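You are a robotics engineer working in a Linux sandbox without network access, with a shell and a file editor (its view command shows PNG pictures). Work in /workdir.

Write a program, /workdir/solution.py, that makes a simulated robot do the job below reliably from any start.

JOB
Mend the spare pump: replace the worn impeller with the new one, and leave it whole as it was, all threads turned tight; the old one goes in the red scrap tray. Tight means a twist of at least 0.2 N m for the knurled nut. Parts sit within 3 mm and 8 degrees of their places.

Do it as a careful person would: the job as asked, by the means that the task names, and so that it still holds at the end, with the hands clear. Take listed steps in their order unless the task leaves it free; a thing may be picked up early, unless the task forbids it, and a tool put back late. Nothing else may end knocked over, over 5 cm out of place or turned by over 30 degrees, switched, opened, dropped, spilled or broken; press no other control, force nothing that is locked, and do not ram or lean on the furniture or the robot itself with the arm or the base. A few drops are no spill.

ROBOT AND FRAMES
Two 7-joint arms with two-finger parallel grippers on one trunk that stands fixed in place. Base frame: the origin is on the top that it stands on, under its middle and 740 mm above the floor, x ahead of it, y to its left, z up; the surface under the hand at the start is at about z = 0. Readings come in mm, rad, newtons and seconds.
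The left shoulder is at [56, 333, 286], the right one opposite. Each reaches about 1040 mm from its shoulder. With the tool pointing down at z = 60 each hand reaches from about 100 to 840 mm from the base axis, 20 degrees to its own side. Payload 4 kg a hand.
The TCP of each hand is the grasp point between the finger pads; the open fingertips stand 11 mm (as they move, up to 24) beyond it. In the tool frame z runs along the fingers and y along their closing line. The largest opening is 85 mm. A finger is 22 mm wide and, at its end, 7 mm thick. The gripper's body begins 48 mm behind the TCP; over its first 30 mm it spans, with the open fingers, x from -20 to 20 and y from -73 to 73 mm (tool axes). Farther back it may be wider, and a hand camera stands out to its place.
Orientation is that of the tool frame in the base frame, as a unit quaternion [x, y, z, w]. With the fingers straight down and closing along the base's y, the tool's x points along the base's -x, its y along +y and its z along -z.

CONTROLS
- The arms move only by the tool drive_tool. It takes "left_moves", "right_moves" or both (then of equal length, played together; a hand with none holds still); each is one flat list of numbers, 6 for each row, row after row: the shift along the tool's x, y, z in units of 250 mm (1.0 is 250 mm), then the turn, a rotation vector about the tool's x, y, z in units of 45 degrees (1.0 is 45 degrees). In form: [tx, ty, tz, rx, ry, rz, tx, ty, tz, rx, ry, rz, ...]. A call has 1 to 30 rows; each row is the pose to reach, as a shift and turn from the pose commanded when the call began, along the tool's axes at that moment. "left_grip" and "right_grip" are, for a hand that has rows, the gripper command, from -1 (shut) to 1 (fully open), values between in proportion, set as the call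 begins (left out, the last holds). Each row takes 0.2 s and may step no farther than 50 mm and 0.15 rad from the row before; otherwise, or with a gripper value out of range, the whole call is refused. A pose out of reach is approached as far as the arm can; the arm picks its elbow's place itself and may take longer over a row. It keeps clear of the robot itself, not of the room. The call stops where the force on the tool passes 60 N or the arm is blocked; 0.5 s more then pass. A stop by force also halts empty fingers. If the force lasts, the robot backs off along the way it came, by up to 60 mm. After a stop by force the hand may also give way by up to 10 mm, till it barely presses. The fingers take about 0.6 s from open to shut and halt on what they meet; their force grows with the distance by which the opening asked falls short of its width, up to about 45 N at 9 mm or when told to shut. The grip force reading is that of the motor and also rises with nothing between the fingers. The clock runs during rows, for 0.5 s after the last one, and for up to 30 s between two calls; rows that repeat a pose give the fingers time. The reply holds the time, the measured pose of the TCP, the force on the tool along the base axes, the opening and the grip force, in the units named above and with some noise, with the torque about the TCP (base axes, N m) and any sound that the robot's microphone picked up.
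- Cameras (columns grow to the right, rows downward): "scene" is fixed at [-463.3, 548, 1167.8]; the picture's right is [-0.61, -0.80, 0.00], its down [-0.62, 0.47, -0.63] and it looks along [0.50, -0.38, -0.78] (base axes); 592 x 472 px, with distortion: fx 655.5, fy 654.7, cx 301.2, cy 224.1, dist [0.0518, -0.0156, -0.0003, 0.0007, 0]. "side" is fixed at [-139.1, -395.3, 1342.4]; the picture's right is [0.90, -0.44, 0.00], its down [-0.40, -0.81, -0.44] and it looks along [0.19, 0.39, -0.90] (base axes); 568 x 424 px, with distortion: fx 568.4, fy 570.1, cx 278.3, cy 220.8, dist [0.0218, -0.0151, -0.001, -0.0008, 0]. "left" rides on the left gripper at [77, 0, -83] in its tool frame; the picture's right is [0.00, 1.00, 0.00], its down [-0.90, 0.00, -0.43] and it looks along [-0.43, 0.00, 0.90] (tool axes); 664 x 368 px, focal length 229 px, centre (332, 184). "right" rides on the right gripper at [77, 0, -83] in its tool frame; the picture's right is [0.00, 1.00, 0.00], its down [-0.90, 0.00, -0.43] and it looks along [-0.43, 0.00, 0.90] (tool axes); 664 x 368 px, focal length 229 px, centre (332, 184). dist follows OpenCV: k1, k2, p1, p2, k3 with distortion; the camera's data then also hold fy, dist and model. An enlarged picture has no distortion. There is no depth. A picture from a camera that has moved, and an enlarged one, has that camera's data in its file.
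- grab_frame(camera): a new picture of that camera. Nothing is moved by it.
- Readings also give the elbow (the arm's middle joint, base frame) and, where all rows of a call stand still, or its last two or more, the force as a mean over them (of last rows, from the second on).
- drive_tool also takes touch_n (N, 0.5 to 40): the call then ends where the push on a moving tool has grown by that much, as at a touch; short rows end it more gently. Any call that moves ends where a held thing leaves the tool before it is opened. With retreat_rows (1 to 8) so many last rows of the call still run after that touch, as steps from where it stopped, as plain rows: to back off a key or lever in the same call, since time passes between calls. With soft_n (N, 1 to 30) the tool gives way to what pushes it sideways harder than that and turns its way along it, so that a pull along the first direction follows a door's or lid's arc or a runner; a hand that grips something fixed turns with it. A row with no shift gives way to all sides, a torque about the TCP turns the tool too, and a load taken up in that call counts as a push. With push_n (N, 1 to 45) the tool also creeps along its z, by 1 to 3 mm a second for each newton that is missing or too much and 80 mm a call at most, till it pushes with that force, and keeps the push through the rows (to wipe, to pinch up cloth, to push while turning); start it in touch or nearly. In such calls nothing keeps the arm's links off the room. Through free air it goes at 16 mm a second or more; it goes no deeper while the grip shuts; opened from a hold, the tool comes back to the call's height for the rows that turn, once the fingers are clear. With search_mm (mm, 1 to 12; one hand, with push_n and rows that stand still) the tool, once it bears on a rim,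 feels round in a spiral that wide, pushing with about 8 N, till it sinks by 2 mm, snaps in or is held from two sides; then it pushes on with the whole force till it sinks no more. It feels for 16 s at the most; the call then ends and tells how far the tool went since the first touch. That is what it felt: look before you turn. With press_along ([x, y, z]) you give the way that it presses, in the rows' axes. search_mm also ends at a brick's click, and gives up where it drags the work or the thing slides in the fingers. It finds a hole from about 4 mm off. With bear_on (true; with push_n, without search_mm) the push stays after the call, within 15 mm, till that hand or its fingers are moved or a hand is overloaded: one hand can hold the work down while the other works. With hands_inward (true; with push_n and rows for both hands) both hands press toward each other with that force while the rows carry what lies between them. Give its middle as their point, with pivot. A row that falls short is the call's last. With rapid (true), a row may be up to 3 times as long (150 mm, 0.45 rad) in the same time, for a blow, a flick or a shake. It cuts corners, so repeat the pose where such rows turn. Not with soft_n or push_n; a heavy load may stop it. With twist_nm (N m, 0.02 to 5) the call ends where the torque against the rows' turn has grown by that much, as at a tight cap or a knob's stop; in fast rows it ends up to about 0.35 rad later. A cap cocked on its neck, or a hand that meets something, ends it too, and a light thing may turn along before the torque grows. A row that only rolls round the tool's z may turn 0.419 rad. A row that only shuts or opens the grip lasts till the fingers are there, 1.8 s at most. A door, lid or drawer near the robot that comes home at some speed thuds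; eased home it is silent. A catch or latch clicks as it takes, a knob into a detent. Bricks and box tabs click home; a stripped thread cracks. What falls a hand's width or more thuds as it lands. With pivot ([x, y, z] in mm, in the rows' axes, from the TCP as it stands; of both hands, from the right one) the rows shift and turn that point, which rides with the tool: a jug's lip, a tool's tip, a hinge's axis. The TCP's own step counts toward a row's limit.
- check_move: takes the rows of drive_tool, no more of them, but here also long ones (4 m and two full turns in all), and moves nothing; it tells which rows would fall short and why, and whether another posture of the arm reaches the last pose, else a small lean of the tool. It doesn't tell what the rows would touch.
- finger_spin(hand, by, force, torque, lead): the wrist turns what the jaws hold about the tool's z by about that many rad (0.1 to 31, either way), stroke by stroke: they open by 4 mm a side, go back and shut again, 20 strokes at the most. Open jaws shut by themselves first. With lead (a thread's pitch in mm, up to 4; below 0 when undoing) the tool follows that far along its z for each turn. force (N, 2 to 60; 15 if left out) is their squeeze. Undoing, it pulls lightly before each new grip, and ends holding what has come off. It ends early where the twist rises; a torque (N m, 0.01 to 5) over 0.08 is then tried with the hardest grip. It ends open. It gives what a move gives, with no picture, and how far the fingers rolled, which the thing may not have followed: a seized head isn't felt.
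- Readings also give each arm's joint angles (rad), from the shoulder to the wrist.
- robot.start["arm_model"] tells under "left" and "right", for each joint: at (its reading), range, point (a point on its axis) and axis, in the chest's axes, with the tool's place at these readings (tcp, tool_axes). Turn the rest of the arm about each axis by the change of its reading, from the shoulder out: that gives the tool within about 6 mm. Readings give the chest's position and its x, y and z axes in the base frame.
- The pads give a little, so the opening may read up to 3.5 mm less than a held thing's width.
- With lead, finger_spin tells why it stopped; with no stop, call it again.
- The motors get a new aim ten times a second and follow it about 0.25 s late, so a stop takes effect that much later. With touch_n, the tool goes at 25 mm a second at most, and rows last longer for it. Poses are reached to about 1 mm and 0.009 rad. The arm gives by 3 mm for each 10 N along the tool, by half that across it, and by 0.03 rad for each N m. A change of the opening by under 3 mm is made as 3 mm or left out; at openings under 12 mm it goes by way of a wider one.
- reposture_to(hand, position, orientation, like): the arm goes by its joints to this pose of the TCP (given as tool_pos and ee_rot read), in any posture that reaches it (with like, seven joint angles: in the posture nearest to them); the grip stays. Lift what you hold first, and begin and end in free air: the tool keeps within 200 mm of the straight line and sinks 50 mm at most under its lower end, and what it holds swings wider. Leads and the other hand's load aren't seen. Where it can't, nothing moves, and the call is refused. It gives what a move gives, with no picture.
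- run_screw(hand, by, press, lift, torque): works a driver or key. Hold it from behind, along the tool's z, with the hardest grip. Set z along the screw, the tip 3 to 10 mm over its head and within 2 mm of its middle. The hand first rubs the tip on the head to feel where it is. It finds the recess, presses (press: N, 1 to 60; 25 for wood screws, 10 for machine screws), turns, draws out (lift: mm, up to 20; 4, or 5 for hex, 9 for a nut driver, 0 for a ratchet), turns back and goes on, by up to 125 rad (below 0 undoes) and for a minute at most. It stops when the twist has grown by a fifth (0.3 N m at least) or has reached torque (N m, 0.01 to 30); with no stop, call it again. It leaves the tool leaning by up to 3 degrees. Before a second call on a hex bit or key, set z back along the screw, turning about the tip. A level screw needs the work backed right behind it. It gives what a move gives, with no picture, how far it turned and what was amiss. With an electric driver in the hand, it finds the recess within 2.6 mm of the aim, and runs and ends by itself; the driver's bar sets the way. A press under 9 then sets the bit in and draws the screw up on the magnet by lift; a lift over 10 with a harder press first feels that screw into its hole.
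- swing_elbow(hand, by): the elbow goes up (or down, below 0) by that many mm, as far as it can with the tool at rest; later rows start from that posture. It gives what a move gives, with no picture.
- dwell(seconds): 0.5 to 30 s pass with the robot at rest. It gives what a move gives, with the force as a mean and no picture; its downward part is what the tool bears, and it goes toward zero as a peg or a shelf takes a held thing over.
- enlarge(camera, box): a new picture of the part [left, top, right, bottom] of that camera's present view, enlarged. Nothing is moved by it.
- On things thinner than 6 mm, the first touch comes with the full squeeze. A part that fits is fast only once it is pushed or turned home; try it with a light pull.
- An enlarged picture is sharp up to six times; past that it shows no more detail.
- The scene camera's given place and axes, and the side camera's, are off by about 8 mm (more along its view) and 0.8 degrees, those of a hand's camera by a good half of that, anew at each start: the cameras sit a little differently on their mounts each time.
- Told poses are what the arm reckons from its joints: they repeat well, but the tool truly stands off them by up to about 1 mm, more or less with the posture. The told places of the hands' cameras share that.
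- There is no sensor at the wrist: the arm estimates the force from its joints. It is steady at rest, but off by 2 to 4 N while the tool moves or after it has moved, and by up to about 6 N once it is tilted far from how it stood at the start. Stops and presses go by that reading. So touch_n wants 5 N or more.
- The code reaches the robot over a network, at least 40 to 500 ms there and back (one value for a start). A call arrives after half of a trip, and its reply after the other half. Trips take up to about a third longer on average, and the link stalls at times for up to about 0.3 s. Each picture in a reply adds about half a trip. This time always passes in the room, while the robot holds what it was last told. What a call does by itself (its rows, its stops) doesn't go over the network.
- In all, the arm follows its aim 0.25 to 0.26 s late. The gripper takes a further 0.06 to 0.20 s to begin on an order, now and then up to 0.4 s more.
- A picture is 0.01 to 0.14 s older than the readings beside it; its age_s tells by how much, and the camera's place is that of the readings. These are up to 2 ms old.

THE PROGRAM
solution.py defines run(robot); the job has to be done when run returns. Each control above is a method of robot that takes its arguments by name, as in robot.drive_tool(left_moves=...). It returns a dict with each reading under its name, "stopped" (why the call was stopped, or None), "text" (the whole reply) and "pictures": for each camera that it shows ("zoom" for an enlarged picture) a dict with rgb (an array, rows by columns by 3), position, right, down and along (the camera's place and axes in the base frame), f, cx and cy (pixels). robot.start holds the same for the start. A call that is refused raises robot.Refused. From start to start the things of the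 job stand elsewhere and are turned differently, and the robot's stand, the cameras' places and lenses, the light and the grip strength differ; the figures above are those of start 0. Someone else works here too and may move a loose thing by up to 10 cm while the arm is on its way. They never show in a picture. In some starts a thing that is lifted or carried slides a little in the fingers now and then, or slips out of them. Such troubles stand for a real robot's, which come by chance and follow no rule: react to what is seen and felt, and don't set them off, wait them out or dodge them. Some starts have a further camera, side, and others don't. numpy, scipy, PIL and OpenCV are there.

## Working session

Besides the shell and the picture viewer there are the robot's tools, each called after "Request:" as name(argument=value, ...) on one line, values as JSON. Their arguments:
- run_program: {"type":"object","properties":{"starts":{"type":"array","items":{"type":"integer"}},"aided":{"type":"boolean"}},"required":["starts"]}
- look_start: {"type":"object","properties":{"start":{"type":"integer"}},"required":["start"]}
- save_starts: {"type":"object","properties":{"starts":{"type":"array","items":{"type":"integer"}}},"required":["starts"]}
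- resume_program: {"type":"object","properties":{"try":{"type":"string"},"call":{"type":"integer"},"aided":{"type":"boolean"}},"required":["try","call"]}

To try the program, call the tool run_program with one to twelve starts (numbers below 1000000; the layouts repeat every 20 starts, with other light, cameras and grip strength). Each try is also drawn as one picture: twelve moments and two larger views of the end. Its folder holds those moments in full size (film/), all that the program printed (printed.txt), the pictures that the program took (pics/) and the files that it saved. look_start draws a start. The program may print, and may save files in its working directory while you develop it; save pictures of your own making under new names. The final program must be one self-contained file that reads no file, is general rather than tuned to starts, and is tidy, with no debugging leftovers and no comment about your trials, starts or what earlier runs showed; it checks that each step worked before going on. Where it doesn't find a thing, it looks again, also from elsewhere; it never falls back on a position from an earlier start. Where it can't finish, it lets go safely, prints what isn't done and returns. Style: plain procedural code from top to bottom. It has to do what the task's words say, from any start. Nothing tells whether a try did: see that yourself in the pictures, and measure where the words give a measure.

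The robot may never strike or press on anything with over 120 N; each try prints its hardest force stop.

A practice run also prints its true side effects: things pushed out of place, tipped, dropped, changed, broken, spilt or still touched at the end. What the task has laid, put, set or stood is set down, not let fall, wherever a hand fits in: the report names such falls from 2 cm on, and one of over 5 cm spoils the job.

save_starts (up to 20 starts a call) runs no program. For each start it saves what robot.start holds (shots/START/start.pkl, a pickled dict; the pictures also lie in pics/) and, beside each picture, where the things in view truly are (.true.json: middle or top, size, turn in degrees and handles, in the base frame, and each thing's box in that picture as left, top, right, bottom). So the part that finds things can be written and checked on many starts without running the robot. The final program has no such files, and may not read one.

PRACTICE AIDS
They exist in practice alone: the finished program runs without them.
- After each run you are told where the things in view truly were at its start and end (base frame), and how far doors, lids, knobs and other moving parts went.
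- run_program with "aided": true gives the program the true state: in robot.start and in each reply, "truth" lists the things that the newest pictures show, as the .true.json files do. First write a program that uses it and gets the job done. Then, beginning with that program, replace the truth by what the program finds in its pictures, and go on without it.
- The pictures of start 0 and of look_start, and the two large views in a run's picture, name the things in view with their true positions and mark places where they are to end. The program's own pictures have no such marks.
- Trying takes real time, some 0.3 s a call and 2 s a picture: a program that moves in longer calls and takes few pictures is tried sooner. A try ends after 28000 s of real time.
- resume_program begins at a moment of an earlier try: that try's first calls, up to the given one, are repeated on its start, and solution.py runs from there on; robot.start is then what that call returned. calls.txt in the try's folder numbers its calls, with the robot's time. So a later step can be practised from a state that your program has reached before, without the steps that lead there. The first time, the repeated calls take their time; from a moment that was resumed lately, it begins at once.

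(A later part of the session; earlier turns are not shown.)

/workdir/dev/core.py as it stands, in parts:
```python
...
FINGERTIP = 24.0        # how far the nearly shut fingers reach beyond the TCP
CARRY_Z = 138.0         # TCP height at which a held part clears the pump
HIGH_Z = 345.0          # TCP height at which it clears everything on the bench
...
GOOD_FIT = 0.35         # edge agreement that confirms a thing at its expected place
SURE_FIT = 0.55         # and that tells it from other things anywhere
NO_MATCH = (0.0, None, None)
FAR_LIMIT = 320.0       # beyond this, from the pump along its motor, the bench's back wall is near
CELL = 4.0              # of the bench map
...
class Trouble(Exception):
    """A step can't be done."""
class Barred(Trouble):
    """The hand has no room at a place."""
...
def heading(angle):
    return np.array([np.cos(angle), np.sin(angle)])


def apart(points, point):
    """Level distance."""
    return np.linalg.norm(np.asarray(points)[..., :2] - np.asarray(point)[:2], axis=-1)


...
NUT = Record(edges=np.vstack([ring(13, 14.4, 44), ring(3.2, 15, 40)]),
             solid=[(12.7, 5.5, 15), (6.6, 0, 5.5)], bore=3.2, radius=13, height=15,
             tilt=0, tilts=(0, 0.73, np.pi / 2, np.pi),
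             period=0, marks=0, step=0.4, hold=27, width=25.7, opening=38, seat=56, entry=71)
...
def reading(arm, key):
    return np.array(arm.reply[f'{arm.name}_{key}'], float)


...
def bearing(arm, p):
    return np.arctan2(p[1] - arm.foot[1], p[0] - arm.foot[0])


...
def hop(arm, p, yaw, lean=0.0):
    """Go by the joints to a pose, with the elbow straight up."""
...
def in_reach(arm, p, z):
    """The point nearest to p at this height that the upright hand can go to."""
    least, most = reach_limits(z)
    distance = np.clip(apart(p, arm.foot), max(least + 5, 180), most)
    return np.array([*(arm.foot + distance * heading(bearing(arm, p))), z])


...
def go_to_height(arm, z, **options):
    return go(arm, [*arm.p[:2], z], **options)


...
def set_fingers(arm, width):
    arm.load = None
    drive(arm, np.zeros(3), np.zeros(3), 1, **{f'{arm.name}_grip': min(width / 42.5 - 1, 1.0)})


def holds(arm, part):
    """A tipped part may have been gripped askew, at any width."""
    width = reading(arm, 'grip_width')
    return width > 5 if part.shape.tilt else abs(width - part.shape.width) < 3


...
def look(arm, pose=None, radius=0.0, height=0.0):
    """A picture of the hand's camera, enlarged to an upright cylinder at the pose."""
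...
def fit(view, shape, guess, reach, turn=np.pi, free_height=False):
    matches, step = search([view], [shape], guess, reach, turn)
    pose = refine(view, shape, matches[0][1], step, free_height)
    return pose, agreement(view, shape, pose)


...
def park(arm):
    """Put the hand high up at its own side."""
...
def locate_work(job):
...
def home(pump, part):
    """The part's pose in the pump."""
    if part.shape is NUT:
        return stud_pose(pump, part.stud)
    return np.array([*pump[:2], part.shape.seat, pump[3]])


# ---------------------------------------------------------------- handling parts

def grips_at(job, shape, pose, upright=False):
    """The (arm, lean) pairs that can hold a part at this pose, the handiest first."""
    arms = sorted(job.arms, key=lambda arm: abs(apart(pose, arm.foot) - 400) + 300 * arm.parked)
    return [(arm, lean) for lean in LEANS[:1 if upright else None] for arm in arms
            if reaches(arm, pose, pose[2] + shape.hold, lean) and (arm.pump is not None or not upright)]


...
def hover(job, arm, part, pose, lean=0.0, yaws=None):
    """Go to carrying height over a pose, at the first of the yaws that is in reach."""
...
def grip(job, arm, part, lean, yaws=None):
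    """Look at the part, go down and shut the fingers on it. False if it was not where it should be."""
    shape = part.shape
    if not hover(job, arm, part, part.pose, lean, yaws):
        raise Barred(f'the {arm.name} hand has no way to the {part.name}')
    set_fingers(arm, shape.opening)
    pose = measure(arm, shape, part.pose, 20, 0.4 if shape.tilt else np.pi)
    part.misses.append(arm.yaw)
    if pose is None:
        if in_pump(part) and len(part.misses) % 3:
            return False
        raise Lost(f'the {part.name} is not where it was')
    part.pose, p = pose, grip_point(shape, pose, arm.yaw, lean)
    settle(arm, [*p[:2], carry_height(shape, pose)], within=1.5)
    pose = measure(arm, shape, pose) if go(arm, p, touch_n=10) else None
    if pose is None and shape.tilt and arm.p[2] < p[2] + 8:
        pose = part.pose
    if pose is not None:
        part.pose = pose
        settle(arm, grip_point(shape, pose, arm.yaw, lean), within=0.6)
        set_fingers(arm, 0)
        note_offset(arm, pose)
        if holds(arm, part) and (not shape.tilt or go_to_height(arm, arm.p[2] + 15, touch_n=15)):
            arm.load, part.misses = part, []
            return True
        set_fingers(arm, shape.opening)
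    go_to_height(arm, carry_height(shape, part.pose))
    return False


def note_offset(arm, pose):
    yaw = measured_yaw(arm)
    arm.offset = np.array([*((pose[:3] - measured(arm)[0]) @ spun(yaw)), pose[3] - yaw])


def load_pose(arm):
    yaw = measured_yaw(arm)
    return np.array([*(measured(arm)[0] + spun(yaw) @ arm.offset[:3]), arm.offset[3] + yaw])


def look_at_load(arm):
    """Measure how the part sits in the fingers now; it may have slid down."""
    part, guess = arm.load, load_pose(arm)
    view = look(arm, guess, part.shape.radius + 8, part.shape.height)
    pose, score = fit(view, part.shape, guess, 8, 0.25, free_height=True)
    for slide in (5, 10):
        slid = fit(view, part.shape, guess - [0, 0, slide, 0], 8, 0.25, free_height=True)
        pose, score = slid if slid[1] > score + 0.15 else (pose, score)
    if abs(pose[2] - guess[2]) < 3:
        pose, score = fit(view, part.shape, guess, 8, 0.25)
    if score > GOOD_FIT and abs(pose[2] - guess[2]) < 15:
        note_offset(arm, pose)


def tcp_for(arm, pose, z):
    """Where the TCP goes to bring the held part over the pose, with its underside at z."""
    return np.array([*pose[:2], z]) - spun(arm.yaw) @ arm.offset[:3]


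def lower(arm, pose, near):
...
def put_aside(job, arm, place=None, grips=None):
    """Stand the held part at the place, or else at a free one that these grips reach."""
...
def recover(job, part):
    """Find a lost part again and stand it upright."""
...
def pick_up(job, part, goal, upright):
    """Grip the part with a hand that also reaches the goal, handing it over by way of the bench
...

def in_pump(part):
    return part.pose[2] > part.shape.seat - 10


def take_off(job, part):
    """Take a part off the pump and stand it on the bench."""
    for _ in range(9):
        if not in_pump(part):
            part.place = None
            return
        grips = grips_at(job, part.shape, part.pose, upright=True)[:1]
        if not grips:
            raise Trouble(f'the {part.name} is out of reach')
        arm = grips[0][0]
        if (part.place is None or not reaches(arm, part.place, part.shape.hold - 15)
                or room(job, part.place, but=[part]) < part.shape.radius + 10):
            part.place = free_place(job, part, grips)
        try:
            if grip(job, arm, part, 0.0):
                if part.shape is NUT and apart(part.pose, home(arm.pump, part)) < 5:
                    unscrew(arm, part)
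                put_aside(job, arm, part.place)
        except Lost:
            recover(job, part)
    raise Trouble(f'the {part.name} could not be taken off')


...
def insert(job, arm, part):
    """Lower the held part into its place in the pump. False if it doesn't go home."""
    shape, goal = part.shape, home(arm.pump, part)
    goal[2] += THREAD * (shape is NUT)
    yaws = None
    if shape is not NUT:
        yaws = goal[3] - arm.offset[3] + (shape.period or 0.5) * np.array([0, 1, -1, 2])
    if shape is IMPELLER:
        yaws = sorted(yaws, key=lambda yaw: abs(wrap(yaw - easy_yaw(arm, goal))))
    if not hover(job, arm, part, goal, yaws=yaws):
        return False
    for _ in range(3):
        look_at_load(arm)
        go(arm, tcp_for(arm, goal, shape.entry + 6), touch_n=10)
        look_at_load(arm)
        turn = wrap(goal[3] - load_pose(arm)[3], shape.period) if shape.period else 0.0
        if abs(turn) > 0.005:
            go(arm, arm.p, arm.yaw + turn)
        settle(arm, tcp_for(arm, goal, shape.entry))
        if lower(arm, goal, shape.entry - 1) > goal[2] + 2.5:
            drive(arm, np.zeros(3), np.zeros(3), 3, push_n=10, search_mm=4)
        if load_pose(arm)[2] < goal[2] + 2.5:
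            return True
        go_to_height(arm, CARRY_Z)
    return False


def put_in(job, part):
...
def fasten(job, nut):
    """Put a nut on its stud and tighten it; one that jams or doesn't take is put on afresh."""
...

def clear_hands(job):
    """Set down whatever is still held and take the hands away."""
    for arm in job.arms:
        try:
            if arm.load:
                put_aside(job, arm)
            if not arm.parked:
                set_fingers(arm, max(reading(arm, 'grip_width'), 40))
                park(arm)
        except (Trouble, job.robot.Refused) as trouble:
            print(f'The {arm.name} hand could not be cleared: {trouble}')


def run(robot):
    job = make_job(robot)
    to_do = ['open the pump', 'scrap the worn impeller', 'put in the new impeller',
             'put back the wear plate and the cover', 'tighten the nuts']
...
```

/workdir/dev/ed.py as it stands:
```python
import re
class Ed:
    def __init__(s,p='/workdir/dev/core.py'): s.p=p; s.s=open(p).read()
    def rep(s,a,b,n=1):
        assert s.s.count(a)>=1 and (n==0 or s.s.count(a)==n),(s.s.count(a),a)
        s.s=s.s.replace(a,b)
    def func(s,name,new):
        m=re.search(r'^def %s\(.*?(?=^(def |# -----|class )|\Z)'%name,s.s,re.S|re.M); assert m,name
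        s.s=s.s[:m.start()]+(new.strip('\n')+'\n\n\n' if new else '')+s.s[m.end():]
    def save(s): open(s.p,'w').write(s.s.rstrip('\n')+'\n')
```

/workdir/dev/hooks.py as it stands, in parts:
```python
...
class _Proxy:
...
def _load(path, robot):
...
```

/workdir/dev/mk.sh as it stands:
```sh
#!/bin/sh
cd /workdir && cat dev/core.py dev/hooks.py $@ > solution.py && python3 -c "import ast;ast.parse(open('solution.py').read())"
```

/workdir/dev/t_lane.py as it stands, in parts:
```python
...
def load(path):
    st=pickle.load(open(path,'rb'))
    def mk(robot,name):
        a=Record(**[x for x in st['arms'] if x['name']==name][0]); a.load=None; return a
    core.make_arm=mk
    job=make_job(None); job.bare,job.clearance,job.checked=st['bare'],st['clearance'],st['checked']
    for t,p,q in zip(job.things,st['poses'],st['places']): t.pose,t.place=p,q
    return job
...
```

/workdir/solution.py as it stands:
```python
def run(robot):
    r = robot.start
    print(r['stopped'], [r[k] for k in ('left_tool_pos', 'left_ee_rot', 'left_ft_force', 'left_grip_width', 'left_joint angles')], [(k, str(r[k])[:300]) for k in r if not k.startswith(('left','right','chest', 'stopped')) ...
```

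```bash
cd /workdir/dev; python - <<'E'
from ed import Ed
e=Ed()
e.func('look_at_load','''def look_at_load(arm):
    """Measure how the part sits in the fingers now. Its size and its place in the picture
    together tell whether it has slid along them."""
    shape, guess = arm.load.shape, load_pose(arm)
    view = look(arm, guess, shape.radius + 8, shape.height)
    pose, score = fit(view, shape, guess, 8, 0.25, free_height=True)
    for slide in (5, 10):
        slid = fit(view, shape, guess - [0, 0, slide, 0], 8, 0.25, free_height=True)
        pose, score = slid if slid[1] > score + 0.15 else (pose, score)
    ray = pose[:3] + [0, 0, shape.height] - view.at
    by_size = pose[2] - guess[2]
    by_place = by_size + ray[2] * ((guess - pose)[:2] @ ray[:2]) / (ray[:2] @ ray[:2])
    rise = (by_size - SIZE_BIAS + by_place) / 2
    if score > GOOD_FIT and 2.6 < abs(rise) < 15:
        guess[2] += rise
    pose, score = fit(view, shape, guess, 8, 0.25)
    if score > GOOD_FIT:
        note_offset(arm, pose)
''')
e.rep("""NO_MATCH = (0.0, None, None)
""","""SIZE_BIAS = 1.4         # a held part's size makes it seem this much nearer than it is
NO_MATCH = (0.0, None, None)
""",1)
e.rep("""        if load_pose(arm)[2] < goal[2] + 2.5:
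            return True
        go_to_height(arm, CARRY_Z)
    return False
""","""        if load_pose(arm)[2] < goal[2] + 2.5:
            return True
        if not go_to_height(arm, CARRY_Z, touch_n=12) and shape is NUT:
            return True  # its thread has caught
    return False
""",1)
e.rep("""        if holds(arm, part) and (not shape.tilt or go_to_height(arm, arm.p[2] + 15, touch_n=15)):
            arm.load, part.misses = part, []
            return True
        set_fingers(arm, shape.opening)
""","""        arm.load = part if holds(arm, part) else None
        if arm.load and (on_stud(job, part) or go_to_height(arm, arm.p[2] + 20, touch_n=18)):
            part.misses = []
            return True
        set_fingers(arm, shape.opening)
""",1)
e.rep('''    """Look at the part, go down and shut the fingers on it. False if it was not where it should be."""
''','''    """Look at the part, go down, shut the fingers on it and, unless it is a nut on its stud,
    lift it a little. False if it was not where it should be or doesn't come free."""
''',1)
e.rep("""                if part.shape is NUT and apart(part.pose, home(arm.pump, part)) < 5:
""","""                if on_stud(job, part):
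""",1)
e.rep("""def in_pump(part):
    return part.pose[2] > part.shape.seat - 10


""","",1)
e.rep("""    return np.array([*pump[:2], part.shape.seat, pump[3]])

""","""    return np.array([*pump[:2], part.shape.seat, pump[3]])


def in_pump(part):
    return part.pose[2] > part.shape.seat - 10


def on_stud(job, part):
    return part.shape is NUT and in_pump(part) and apart(part.pose, home(job.pump.pose, part)) < 7

""",1)
e.func('clear_hands','''def clear_hands(job):
    """Set down whatever is still held, at a free place or else where it is, and take the hands away."""
    for arm in job.arms:
        if arm.load:
            with suppress(Trouble, job.robot.Refused):
                put_aside(job, arm)
        try:
            if arm.load:
                with suppress(Lost):
                    go_to_height(arm, FINGERTIP, touch_n=8)
            if not arm.parked:
                set_fingers(arm, min(reading(arm, 'grip_width') + 16, 85))
                park(arm)
        except (Trouble, job.robot.Refused) as trouble:
            print(f'The {arm.name} hand could not be cleared: {trouble}')
''')
e.save()
E
grep -n "def clear_hands" -A18 core.py | head -30; cat x_many.py
```

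```text
1388:def clear_hands(job):
1389-    """Set down whatever is still held, at a free place or else where it is, and take the hands away."""
1390-    for arm in job.arms:
1391-        if arm.load:
1392-            with suppress(Trouble, job.robot.Refused):
1393-                put_aside(job, arm)
1394-        try:
1395-            if arm.load:
1396-                with suppress(Lost):
1397-                    go_to_height(arm, FINGERTIP, touch_n=8)
1398-            if not arm.parked:
1399-                set_fingers(arm, min(reading(arm, 'grip_width') + 16, 85))
1400-                park(arm)
1401-        except (Trouble, job.robot.Refused) as trouble:
1402-            print(f'The {arm.name} hand could not be cleared: {trouble}')
1403-
1404-
1405-def run(robot):
1406-    job = make_job(robot)
def _trial(job, part, rng):
    try:
        arm = pick_up(job, part, home(job.pump.pose, part), upright=True)
        go_to_height(arm, CARRY_Z)
        a, b = arm.p.copy(), np.array([*home(job.pump.pose, part)[:2], CARRY_Z])
        d = min(rng.uniform(15, 150), apart(a, b))
        way = (a - b) / apart(a, b)
        sign = rng.choice([-1, 1])
        p = b + way * (d - sign * 15)
        travel(job, arm, p, easy_yaw(arm, p) + rng.uniform(-1, 1))
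        _log('DROP', part.name, _fmt(arm.p), round(d))
        go(arm, in_reach(arm, p + sign * way * 40, CARRY_Z), step=21, **{arm.name + '_grip': part.shape.opening / 42.5 - 1})
    except Lost:
        recover(job, part)
    part.place = None
    if part.pose[2] > 25: take_off(job, part)
def mend(job, to_do):
    rng = np.random.default_rng(int(abs(job.robot.start['left_tool_pos'][0] * 10 + job.robot.start['right_tool_pos'][1] * 1000)))
    locate_work(job)
    for part in job.nuts + [job.cover, job.plate, job.worn]:
        take_off(job, part)
        for _ in range(1 if part.kind is NUT else 2):
            try: _trial(job, part, rng)
            except Trouble as t:
                print('FAIL', t); _log('FAIL', t); clear_hands(job); part.shape = part.kind
                break
```

```bash
cd /workdir; cat > dev/x_caught.py <<'E'
_lal = look_at_load
def look_at_load(arm):
    _lal(arm)
    if arm.load.shape is NUT and apart(arm.p, arm.pump) < 70: arm.offset[2] = -23
def mend(job, to_do):
    locate_work(job)
    take_off(job, job.nuts[0])
    fasten(job, job.nuts[0])
    pick_up(job, job.new, job.new.pose, True)
    go_to_height(job.arms[0] if job.arms[0].load else job.arms[1], CARRY_Z)
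    global put_aside
    def put_aside(*a): raise Trouble('test')
    raise Trouble('forced')
E
dev/mk.sh dev/x_caught.py
```

```text
(no output)
```

Request:
run_program(starts=[160,167], aided=true)

```text
start 160: the program ran to its end; ended at 502 s after 234 calls; force stops 0; side effects: none; picture: runs/043_start160/film.png
truly, at the start (base frame, mm): new impeller middle [49.0, 183.0, 13.0], turned 33.0 degrees; wear plate middle [210.0, 50.0, 53.0], turned -90.0 degrees; pump cover middle [200.0, 50.0, 66.0], turned -90.0 degrees; knurled nut middle [237.0, 3.0, 63.0], turned -90.0 degrees; knurled nut middle [237.0, 97.0, 63.0], turned -90.0 degrees; knurled nut middle [156.0, 50.0, 63.0], turned -90.0 degrees; red scrap tray top [190.0, -220.0, 4.0], turned -90.0 degrees; leaflet middle [499.0, 138.0, 133.0], turned -86.0 degrees; scrap tray middle [190.0, -220.0, 15.0], turned -90.0 degrees; parts box middle [560.0, 490.0, 58.0], turned -85.0 degrees; thread tape middle [570.0, -430.0, 8.0], turned -90.0 degrees
truly, at the end (base frame, mm): new impeller middle [48.0, 182.0, 13.0], turned 35.0 degrees; wear plate middle [210.0, 50.0, 53.0], turned -90.0 degrees; pump cover middle [200.0, 50.0, 66.0], turned -90.0 degrees; knurled nut middle [237.0, 3.0, 63.0], turned -90.0 degrees; knurled nut middle [237.0, 97.0, 63.0], turned -8.0 degrees; knurled nut middle [156.0, 50.0, 63.0], turned -90.0 degrees; red scrap tray top [190.0, -220.0, 4.0], turned -90.0 degrees; scrap tray middle [190.0, -220.0, 15.0], turned -90.0 degrees; leaflet middle [499.0, 138.0, 133.0], turned -86.0 degrees
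Stopped: the new impeller slipped out of the fingers
The right hand could not be cleared: the right arm has no way to go
Not done: open the pump; scrap the worn impeller; put in the new impeller; put back the wear plate and the cover; tighten the nuts
calls 233 clock 501.4

start 167: the program ran to its end; ended at 520 s after 263 calls; force stops 0; side effects: none; picture: runs/043_start167/film.png
truly, at the start (base frame, mm): new impeller middle [567.0, 372.0, 13.0], turned -170.0 degrees; wear plate middle [290.0, 134.0, 53.0], turned -135.0 degrees; pump cover middle [283.0, 141.0, 66.0], turned -135.0 degrees; knurled nut middle [276.0, 82.0, 63.0], turned -135.0 degrees; knurled nut middle [342.0, 148.0, 63.0], turned -135.0 degrees; knurled nut middle [252.0, 173.0, 63.0], turned -135.0 degrees; worn impeller middle [290.0, 134.0, 45.0], turned -135.0 degrees; red scrap tray top [209.0, 260.0, 4.0], turned 135.0 degrees; leaflet middle [512.0, -48.0, 133.0], turned -128.0 degrees; scrap tray middle [209.0, 260.0, 15.0], turned 135.0 degrees
truly, at the end (base frame, mm): new impeller middle [567.0, 373.0, 13.0], turned -170.0 degrees; wear plate middle [290.0, 134.0, 53.0], turned -135.0 degrees; pump cover middle [283.0, 141.0, 66.0], turned -135.0 degrees; knurled nut middle [276.0, 82.0, 63.0], turned -135.0 degrees; knurled nut middle [342.0, 148.0, 63.0], turned -71.0 degrees; knurled nut middle [252.0, 173.0, 63.0], turned -135.0 degrees; worn impeller middle [290.0, 134.0, 45.0], turned -135.0 degrees; red scrap tray top [209.0, 260.0, 4.0], turned 135.0 degrees
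Stopped: forced
Not done: open the pump; scrap the worn impeller; put in the new impeller; put back the wear plate and the cover; tighten the nuts
calls 263 clock 520.0
```

```bash
cd /workdir; grep -n "> insert" -A30 runs/043_start160/log.txt | grep -v " fit " | cut -c1-190 | head -24; echo ....; tail -22 runs/043_start160/log.txt | cut -c1-230; echo; tail -7 runs/043_start167/log.txt | cut -c1-200
```

```text
211: 144  328.6    > insert  left knurled nut
212- 145  330.0     . l drive [  0.0   0.0 -91.0   0.0]  -> [312.0 -83.9 137.9] y121.6 F [ 0.9  0.7 -0.7] T0.04 w25.9 j-0.0/-0.0  
213- 146  332.4     . l repos   -> [238.8  97.3 138.0] y127.6 F [ 1.2 -0.2  0.8] T0.12 w25.9 j-0.0/0.0  
214- 147  332.4     > look_at_load left
219- 148  332.4     offset [0.3 -0.9 -27.2 88.8]
220- 149  335.1     . l drive [ 0.3  0.9 38.0  0.0] {'touch_n': 10} -> [238.2  96.5 100.4] y127.5 F [-0.1  0.2  0.7] T0.08 w25.9 j-0.0/-0.0  
221- 149  335.1     > look_at_load left
226- 150  335.1     offset [0.2 -0.8 -27.6 88.8]
227- 151  336.3     . l drive [0.4 0.2 6.4 0.0] {'touch_n': 10} -> [238.1  96.0  93.5] y127.5 F [0.9 1.3 1.9] T0.15 w25.9 j-0.0/-0.0  
228- 151  336.3     > lower left [238.8 96.7 62.0 0.0] 70
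229- 152  337.2      . l drive [0.0 0.0 1.0 0.0] {'touch_n': 10} -> [238.4  96.2  92.5] y127.5 F [0.8 0.3 1.6] T0.15 w25.9 j-0.0/-0.0  
230- 153  338.6      . l drive [ 0.0  0.0 13.0  0.0] {'touch_n': 6} -> [238.3  95.7  88.9] y127.5 F [-0.6  0.4  1.8] T0.10 w25.6 j-0.0/-0.0 stopped in row 4 (left hand): the force on the too
231- 153  338.6      > look_at_load left
236- 154  338.6      offset [0.7 -1.0 -26.5 88.8]
237- 154  338.6     < lower 65.9
238- 155  346.2     . l drive [0.0 0.0 0.0 0.0] {'push_n': 10, 'search_mm': 4} -> [238.1  95.6  88.6] y127.6 F [-0.2  1.2  1.8] T0.06 w25.6 j-0.0/-0.0 stopped in row 3 (left hand): it sank a
239- 156  347.4     . l drive [  0.0  -0.2 -49.4  -0.0] {'touch_n': 12} -> [238.2  95.5  88.6] y127.7 F [ 0.6  0.7 -0.3] T0.08 w25.6 j-0.0/-0.0 stopped in row 1 (left hand): the force on the
240- 156  347.4    < insert True
241- 157  348.4    . l drive [0.0 0.0 0.0 0.0] {'left_grip': -0.11} -> [238.2  95.5  88.5] y127.7 F [0.6 0.7 0.0] T0.08 w38.4 j-0.0/-0.0  
....
 216  466.2   < screw_down True
 216  466.2  > pick_up  new impeller [48.5 180.3 0.0 34.4] True
 216  466.2   > grip  right new impeller 0.0
 217  469.4    . l repos   -> [238.8  95.7 345.1] y133.3 F [0.1 0.7 0.6] T-0.08 w38.4 j-0.0/-0.1  
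 218  471.5    . l repos   -> [187.8 163.4 470.4] y127.2 F [1.2 0.3 0.4] T-0.14 w38.4 j0.0/0.0  
 219  477.3    . l repos   -> [164.7 512.1 469.6] y-119.9 F [0.8 0.4 0.9] T0.05 w38.4 j0.0/-0.0  
 220  479.4    . r repos   -> [ 219.0 -414.3  404.0] y162.4 F [-1.1  0.3  1.2] T-0.07 w85.1 j0.0/0.2  
 221  484.0    . r repos   -> [ 154.3 -176.4  336.6] y-101.2 F [-0.1  1.2  1.2] T0.08 w85.1 j-0.0/0.4  
 222  485.8    . r repos   -> [ 94.7 -96.8 270.7] y-67.7 F [-1.3  1.3  0.7] T0.12 w85.1 j-0.0/0.5  
 223  487.7    . r repos   -> [ 72.1  42.6 204.2] y-50.3 F [-0.6  1.4  0.6] T0.04 w85.1 j0.0/0.7  
 224  489.5    . r repos   -> [ 48.6 180.8 137.6] y-37.1 F [-0.7  0.7  0.1] T-0.10 w85.1 j0.0/0.9  
 226  491.3    . r drive [0.0 0.0 0.0 0.0] {'right_grip': -0.25} -> [ 48.4 180.3 138.3] y-37.1 F [-1.0  1.7  0.0] T-0.20 w32.3 j0.0/0.9  
 227  491.3    fit impeller guess [48.5 180.3 0.0 34.4] -> [49.1 181.4 0.0 33.3] score 0.85  err [0.1 -1.6 0.0 0.3] tilt 0
 228  496.3    . r drive [  0.1   1.2 100.5   0.0] {'touch_n': 10} -> [ 49.1 181.5  37.0] y-37.1 F [ 0.1  1.7 -0.2] T0.14 w32.3 j0.0/0.9  
 229  496.3    fit impeller guess [49.1 181.4 0.0 33.3] -> [49.3 181.4 0.0 32.8] score 0.71  err [0.3 -1.6 0.0 -0.2] tilt 0
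 230  497.8    . r drive [0.0 0.0 0.0 0.0] {'right_grip': -1.0} -> [ 49.4 181.1  37.4] y-37.1 F [0.3 0.9 0.3] T0.13 w16.0 j0.0/0.9  
 231  499.2    . r drive [  0.0   0.0 -20.0   0.0] {'touch_n': 18} -> [ 49.3 181.5  57.1] y-37.1 F [ 0.1 -0.3 -0.5] T-0.11 w0.0 j0.0/0.9 stopped in row 1 (right hand): the held thing left the tool; the commanded pose is now the me
 231  499.2    ! grip Lost('the new impeller slipped out of the fingers')
 231  499.2   ! pick_up Lost('the new impeller slipped out of the fingers')
 232  500.3  . r drive [0.0 0.0 0.0 0.0] {'right_grip': np.float64(-0.62)} -> [ 49.2 181.5  57.2] y-37.1 F [-0.2 -0.3 -0.3] T-0.12 w16.0 j0.0/0.9  
 233  501.4  . r drive [ -0.2   0.1 -80.9  -0.0]  -> [ 49.3 180.8 138.4] y-37.1 F [-0.7  1.3 -0.1] T-0.08 w16.0 j0.0/0.9  
 233  501.4  REFUSED reposture_to it found no way there; nothing moved {'hand': 'right', 'position': [49.30000000000003, 181.49999999999994, 345.0]}

 257  503.7  . l drive [  0.0   0.0 -80.5   0.0]  -> [566.3 373.3 138.3] y-175.5 F [-0.8 -0.6 -1.8] T-0.06 w16.0 j0.0/0.0  
 258  508.8  . l drive [  0.0   0.0 114.0   0.0] {'touch_n': 8} -> [566.1 373.3  38.1] y-175.5 F [-1.0 -1.7  1.3] T0.00 w16.0 j0.0/0.0 stopped in row 3 (left hand): the force on the tool changed by as
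 259  509.9  . l drive [0.0 0.0 0.0 0.0] {'left_grip': np.float64(-0.25)} -> [566.0 373.3  38.0] y-175.5 F [-0.9 -1.6  0.6] T0.01 w31.6 j0.0/0.0  
 260  511.9  . l drive [  0.2  -0.2 -99.9  -0.0]  -> [567.2 373.5 137.3] y-175.5 F [-0.3  0.5  1.2] T-0.15 w31.6 j0.0/0.0  
 261  514.3  . l repos   -> [566.2 373.7 344.5] y-175.5 F [ 0.0 -0.3  0.8] T-0.14 w31.6 j0.0/0.0  
 262  516.9  . l repos   -> [268.2 347.7 469.7] y-175.0 F [-0.6 -1.4 -0.3] T-0.06 w31.6 j0.0/0.0  
 263  520.0  . l repos   -> [165.0 511.3 468.8] y-120.3 F [-0.6  0.6 -1.2] T-0.14 w31.6 j0.0/-0.0  
```

```bash
cd /workdir; cat dev/x_rec.py; ls runs/043_start160/*.pkl; cat > dev/x_r160.py <<'E'
def run(robot):
    robot = _Proxy(robot)
    job = _load('/workdir/runs/043_start160/state_0216_fasten.pkl', robot)
    try:
        job.new.pose[:3] = [49.3, 181.5, 0]
        recover(job, job.new)
        arm = pick_up(job, job.new, home(job.pump.pose, job.new), upright=True)
        hover(job, arm, job.new, home(arm.pump, job.new))
    except Trouble as t:
        print('FAIL', t)
    clear_hands(job)
E
dev/mk.sh dev/x_r160.py; tail -3 runs/043_start160/calls.txt; grep -c . runs/043_start160/calls.txt
```

```text
def make_job(robot): return _load('/workdir/runs/031_start108/state_0326_take_off.pkl', robot)
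def mend(job, to_do):
    part = job.worn; part.pose = np.array([*job.arms[0].p[:2], 0, 0]); part.place = None
    recover(job, part); scrap(job, part)
runs/043_start160/fits.pkl
runs/043_start160/state_0072_locate_work.pkl
runs/043_start160/state_0136_take_off.pkl
runs/043_start160/state_0159_put_in.pkl
runs/043_start160/state_0216_fasten.pkl
runs/043_start160/state_0233_end.pkl
231 499.2 s drive_tool
232 500.3 s drive_tool
233 501.4 s drive_tool
233
```

Request:
resume_program(try="043_start160", call=231, aided=true)

```text
start 160: the program ran to its end; ended at 618 s after 40 calls; force stops 0; side effects: none; picture: runs/044_start160/film.png
truly, at the start (base frame, mm): new impeller middle [49.0, 183.0, 13.0], turned 33.0 degrees; wear plate middle [210.0, 50.0, 53.0], turned -90.0 degrees; pump cover middle [200.0, 50.0, 66.0], turned -90.0 degrees; knurled nut middle [237.0, 3.0, 63.0], turned -90.0 degrees; knurled nut middle [237.0, 97.0, 63.0], turned -90.0 degrees; knurled nut middle [156.0, 50.0, 63.0], turned -90.0 degrees; red scrap tray top [190.0, -220.0, 4.0], turned -90.0 degrees; leaflet middle [499.0, 138.0, 133.0], turned -86.0 degrees; scrap tray middle [190.0, -220.0, 15.0], turned -90.0 degrees; parts box middle [560.0, 490.0, 58.0], turned -85.0 degrees; thread tape middle [570.0, -430.0, 8.0], turned -90.0 degrees
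truly, at the end (base frame, mm): new impeller middle [151.0, 190.0, 13.0], turned -28.0 degrees; wear plate middle [210.0, 50.0, 53.0], turned -90.0 degrees; pump cover middle [200.0, 50.0, 66.0], turned -90.0 degrees; knurled nut middle [237.0, 3.0, 63.0], turned -90.0 degrees; knurled nut middle [237.0, 97.0, 63.0], turned -8.0 degrees; knurled nut middle [156.0, 50.0, 63.0], turned -90.0 degrees; red scrap tray top [190.0, -220.0, 4.0], turned -90.0 degrees
```

```bash
cd /workdir; grep -v " fit " runs/044_start160/log.txt | cut -c1-170 | head -80
```

```text
   0    0.0  > recover  new impeller
   1  500.3   . r drive [0.0 0.0 0.0 0.0] {'right_grip': -0.25} -> [ 49.1 181.1  57.2] y-37.1 F [-0.1 -0.3 -0.5] T-0.11 w32.0 j0.0/0.9  
   1  500.3   > locate  new impeller
   2  501.4    . r drive [ -0.2   0.1 -80.9  -0.0]  -> [ 49.4 180.5 138.3] y-37.1 F [-0.7  1.3 -0.1] T-0.08 w32.0 j0.0/0.9  
   2  501.4    REFUSED reposture_to it found no way there; nothing moved {'hand': 'right', 'position': [48.254285472760614, 231.48906361522995, 345.0]}
   3  505.5    . r repos   -> [  6.6 155.0 345.3] y31.6 F [-0.9  1.2  0.3] T-0.01 w32.0 j0.0/2.0  
   6  518.6    . r repos   -> [ 92.8 156.8 344.8] y151.0 F [-1.9  1.1  0.8] T-0.04 w32.0 j-0.0/-2.0  
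   8  518.6    REFUSED reposture_to it found no way there; nothing moved {'hand': 'right', 'position': [5.418007921338429, 205.46603369788795, 345.0]}
   8  518.6    REFUSED reposture_to it found no way there; nothing moved {'hand': 'right', 'position': [92.14135753243326, 207.28018783442474, 345.0]}
   8  518.6    inspect new impeller [ 49.3 181.5] 1 -> 0.54 0.0 [49.2 181.1 -0.0 34.4] true [48.0 182.0 0.0 125.0] 0 13s
   8  518.6    REFUSED reposture_to it found no way there; nothing moved {'hand': 'right', 'position': [48.123559690378876, 231.04961563137567, 137.99999749488896]}
   9  545.3    . r repos   -> [  5.9 155.1 137.6] y31.6 F [-1.2  2.3  0.8] T0.04 w32.0 j-0.1/2.0  
  11  557.9    . r repos   -> [ 92.7 156.7 137.8] y150.8 F [-0.4  1.0 -0.4] T-0.05 w32.0 j0.0/-2.0  
  13  567.5    . r repos   -> [  5.5 204.6 137.8] y-28.7 F [-1.0  1.7  0.4] T-0.08 w32.0 j-0.0/0.9  
  14  567.5    inspect new impeller [ 49.2 181.1] 3 -> 0.67 0.0 [49.0 181.0 0.0 34.4] true [48.0 182.0 0.0 125.0] 0 10s
  14  567.5  > pick_up  new impeller [211.8 49.9 32.0 0.0]
  14  567.5   > grip  right new impeller 0.0
  15  579.1    . r repos   -> [ 49.9 180.7 138.2] y-37.2 F [1.3 0.8 1.0] T-0.06 w32.0 j0.0/0.9  
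  17  580.1    . r drive [0.0 0.0 0.0 0.0] {'right_grip': -0.25} -> [ 49.4 181.0 138.1] y-37.1 F [0.7 1.1 1.0] T-0.05 w32.0 j0.0/0.9  
  19  585.1    . r drive [ -0.1  -0.0 100.5   0.0] {'touch_n': 10} -> [ 48.8 180.8  37.2] y-37.1 F [-0.4  0.7  0.3] T0.06 w32.0 j0.0/0.9  
  21  586.7    . r drive [0.0 0.0 0.0 0.0] {'right_grip': -1.0} -> [ 48.8 181.0  37.6] y-37.1 F [-0.3  0.8  0.4] T0.05 w16.0 j0.0/0.9  
  22  588.2    . r drive [  0.0   0.0 -20.0   0.0] {'touch_n': 18} -> [ 49.0 180.3  57.5] y-37.1 F [-1.9  2.0 -1.2] T-0.21 w16.0 j0.0/0.9  
  22  588.2   < grip True
  22  588.2  < pick_up right
  23  589.2  . r drive [  0.0   0.0 -80.5   0.0]  -> [ 49.1 180.1 138.4] y-37.1 F [-1.1  1.4 -1.5] T-0.06 w16.0 j0.0/0.9  
  24  592.8  . r repos   -> [210.0  48.8 137.6] y-111.8 F [-0.7  0.9 -0.9] T-0.06 w16.0 j-0.0/-0.0  
  25  592.8  > free_place  new impeller 
  25  592.8  < free_place [152.0 188.0 0.0 0.0]
  25  592.8  > set_down  right [152.0 188.0 0.0 0.0]
  26  595.0   . r repos   -> [151.1 188.0 137.6] y-100.0 F [-1.0 -0.2 -0.6] T-0.08 w16.0 j-0.0/-0.0  
  27  595.0   > look_at_load right
  28  595.0   offset [0.8 0.2 -37.6 71.9]
  28  595.0   > lower right [152.0 188.0 0.0 0.0] 10.0
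  29  599.8    . r drive [ 0.8 -0.2 90.4  0.0] {'touch_n': 10} -> [151.8 188.7  47.2] y-100.1 F [-1.7  1.9 -0.6] T0.14 w16.0 j-0.0/-0.0  
  30  602.1    . r drive [ 0.0  0.0 15.0  0.0] {'touch_n': 6} -> [151.8 189.1  37.7] y-100.1 F [-0.2  0.5  1.7] T0.08 w16.0 j-0.0/-0.0 stopped in row 8 (right hand): the 
  30  602.1   < lower 0.10001531894683069
  31  603.1   . r drive [0.0 0.0 0.0 0.0] {'right_grip': -0.25} -> [151.8 189.1  37.6] y-100.1 F [-0.4  0.8  1.4] T0.07 w31.7 j-0.0/-0.0  
  32  604.6   . r drive [  -0.1    0.2 -100.3   -0.0]  -> [152.1 188.8 138.3] y-100.1 F [-1.4  1.9  2.0] T0.00 w31.7 j-0.0/-0.0  
  32  604.6  < set_down True
  33  605.8  . r drive [0.0 0.0 0.0 0.0] {'right_grip': np.float64(0.12)} -> [152.2 188.5 137.8] y-100.1 F [-1.2  0.7  1.5] T-0.05 w47.7 j-0.0/-0.0  
  34  608.4  . r repos   -> [151.3 189.1 345.2] y-100.1 F [-1.7  0.8 -0.2] T-0.12 w47.7 j-0.0/-0.0  
  35  611.1  . r repos   -> [  96.5 -123.1  469.9] y-100.1 F [-1.6  2.1 -0.2] T-0.11 w47.7 j-0.0/0.0  
  36  618.0  . r repos   -> [ 164.9 -512.0  470.4] y120.0 F [-1.3  2.1  0.3] T-0.07 w47.7 j0.0/-0.0  
```

```bash
cd /workdir/dev; python - <<'E'
from ed import Ed
e=Ed()
e.rep("""        if arm.p[2] < HIGH_Z - 5:
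            hop(arm, in_reach(arm, arm.p, HIGH_Z), arm.yaw, arm.lean)
        stops = [""","""        go_high(arm)
        stops = [""",1)
e.func('park','''def go_high(arm):
    """Rise above everything; where the robot itself is in the way, a little nearer to the arm's foot."""
    if arm.p[2] >= HIGH_Z - 5:
        return
    for share in (1.0, 0.9, 0.8):
        p = arm.foot + share * (arm.p[:2] - arm.foot)
        with suppress(Barred):
            return hop(arm, in_reach(arm, p, HIGH_Z), arm.yaw, arm.lean)
    raise Barred(f'the {arm.name} hand cannot rise')


def park(arm):
    """Put the hand high up at its own side."""
    if arm.p[2] < CARRY_Z - 5:
        go_to_height(arm, CARRY_Z)
    go_high(arm)
    for angle in (bearing(arm, arm.p), arm.side * np.pi / 3):
        hop(arm, [*(arm.foot + 210 * heading(angle)), 470], angle + np.pi)
    arm.parked = True
''')
e.save()
E
cd ..; cat > dev/x_r160.py <<'E'
def run(robot):
    robot = _Proxy(robot)
    job = _load('/workdir/runs/043_start160/state_0216_fasten.pkl', robot)
    clear_hands(job)
E
dev/mk.sh dev/x_r160.py
```

```text
(no output)
```

Request:
resume_program(try="043_start160", call=231, aided=true)

```text
start 160: the program ran to its end; ended at 515 s after 6 calls; force stops 0; side effects: none; picture: runs/045_start160/film.png
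truly, at the start (base frame, mm): new impeller middle [49.0, 183.0, 13.0], turned 33.0 degrees; wear plate middle [210.0, 50.0, 53.0], turned -90.0 degrees; pump cover middle [200.0, 50.0, 66.0], turned -90.0 degrees; knurled nut middle [237.0, 3.0, 63.0], turned -90.0 degrees; knurled nut middle [237.0, 97.0, 63.0], turned -90.0 degrees; knurled nut middle [156.0, 50.0, 63.0], turned -90.0 degrees; red scrap tray top [190.0, -220.0, 4.0], turned -90.0 degrees; leaflet middle [499.0, 138.0, 133.0], turned -86.0 degrees; scrap tray middle [190.0, -220.0, 15.0], turned -90.0 degrees; parts box middle [560.0, 490.0, 58.0], turned -85.0 degrees; thread tape middle [570.0, -430.0, 8.0], turned -90.0 degrees
truly, at the end (base frame, mm): new impeller middle [48.0, 182.0, 13.0], turned 35.0 degrees; wear plate middle [210.0, 50.0, 53.0], turned -90.0 degrees; pump cover middle [200.0, 50.0, 66.0], turned -90.0 degrees; knurled nut middle [237.0, 3.0, 63.0], turned -90.0 degrees; knurled nut middle [237.0, 97.0, 63.0], turned -8.0 degrees; knurled nut middle [156.0, 50.0, 63.0], turned -90.0 degrees; red scrap tray top [190.0, -220.0, 4.0], turned -90.0 degrees
```

```bash
cd /workdir; cut -c1-150 runs/045_start160/log.txt; dev/mk.sh; cp dev/core.py dev/core_v10.py
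```

```text
   1  500.3  . r drive [0.0 0.0 0.0 0.0] {'right_grip': np.float64(-0.62)} -> [ 49.1 181.1  57.2] y-37.1 F [-0.1 -0.3 -0.5] T-0.11 w16.0 j0.0/0.9  
   2  501.4  . r drive [ -0.2   0.1 -80.9  -0.0]  -> [ 49.4 180.5 138.3] y-37.1 F [-0.7  1.3 -0.1] T-0.08 w16.0 j0.0/0.9  
   2  501.4  REFUSED reposture_to it found no way there; nothing moved {'hand': 'right', 'position': [49.20000000000001, 181.10000000000002, 345.0]}
   3  503.8  . r repos   -> [ 50.5 130.3 345.4] y-37.2 F [-1.4  0.6 -0.3] T-0.07 w16.0 j-0.0/0.9  
   4  507.3  . r repos   -> [  55.3 -120.5  470.3] y-88.7 F [0.2 2.1 0.9] T-0.06 w16.0 j-0.0/0.0  
   5  514.6  . r repos   -> [ 164.9 -511.6  469.7] y120.2 F [-0.7  1.8  1.2] T-0.02 w16.0 j0.0/-0.0  
```

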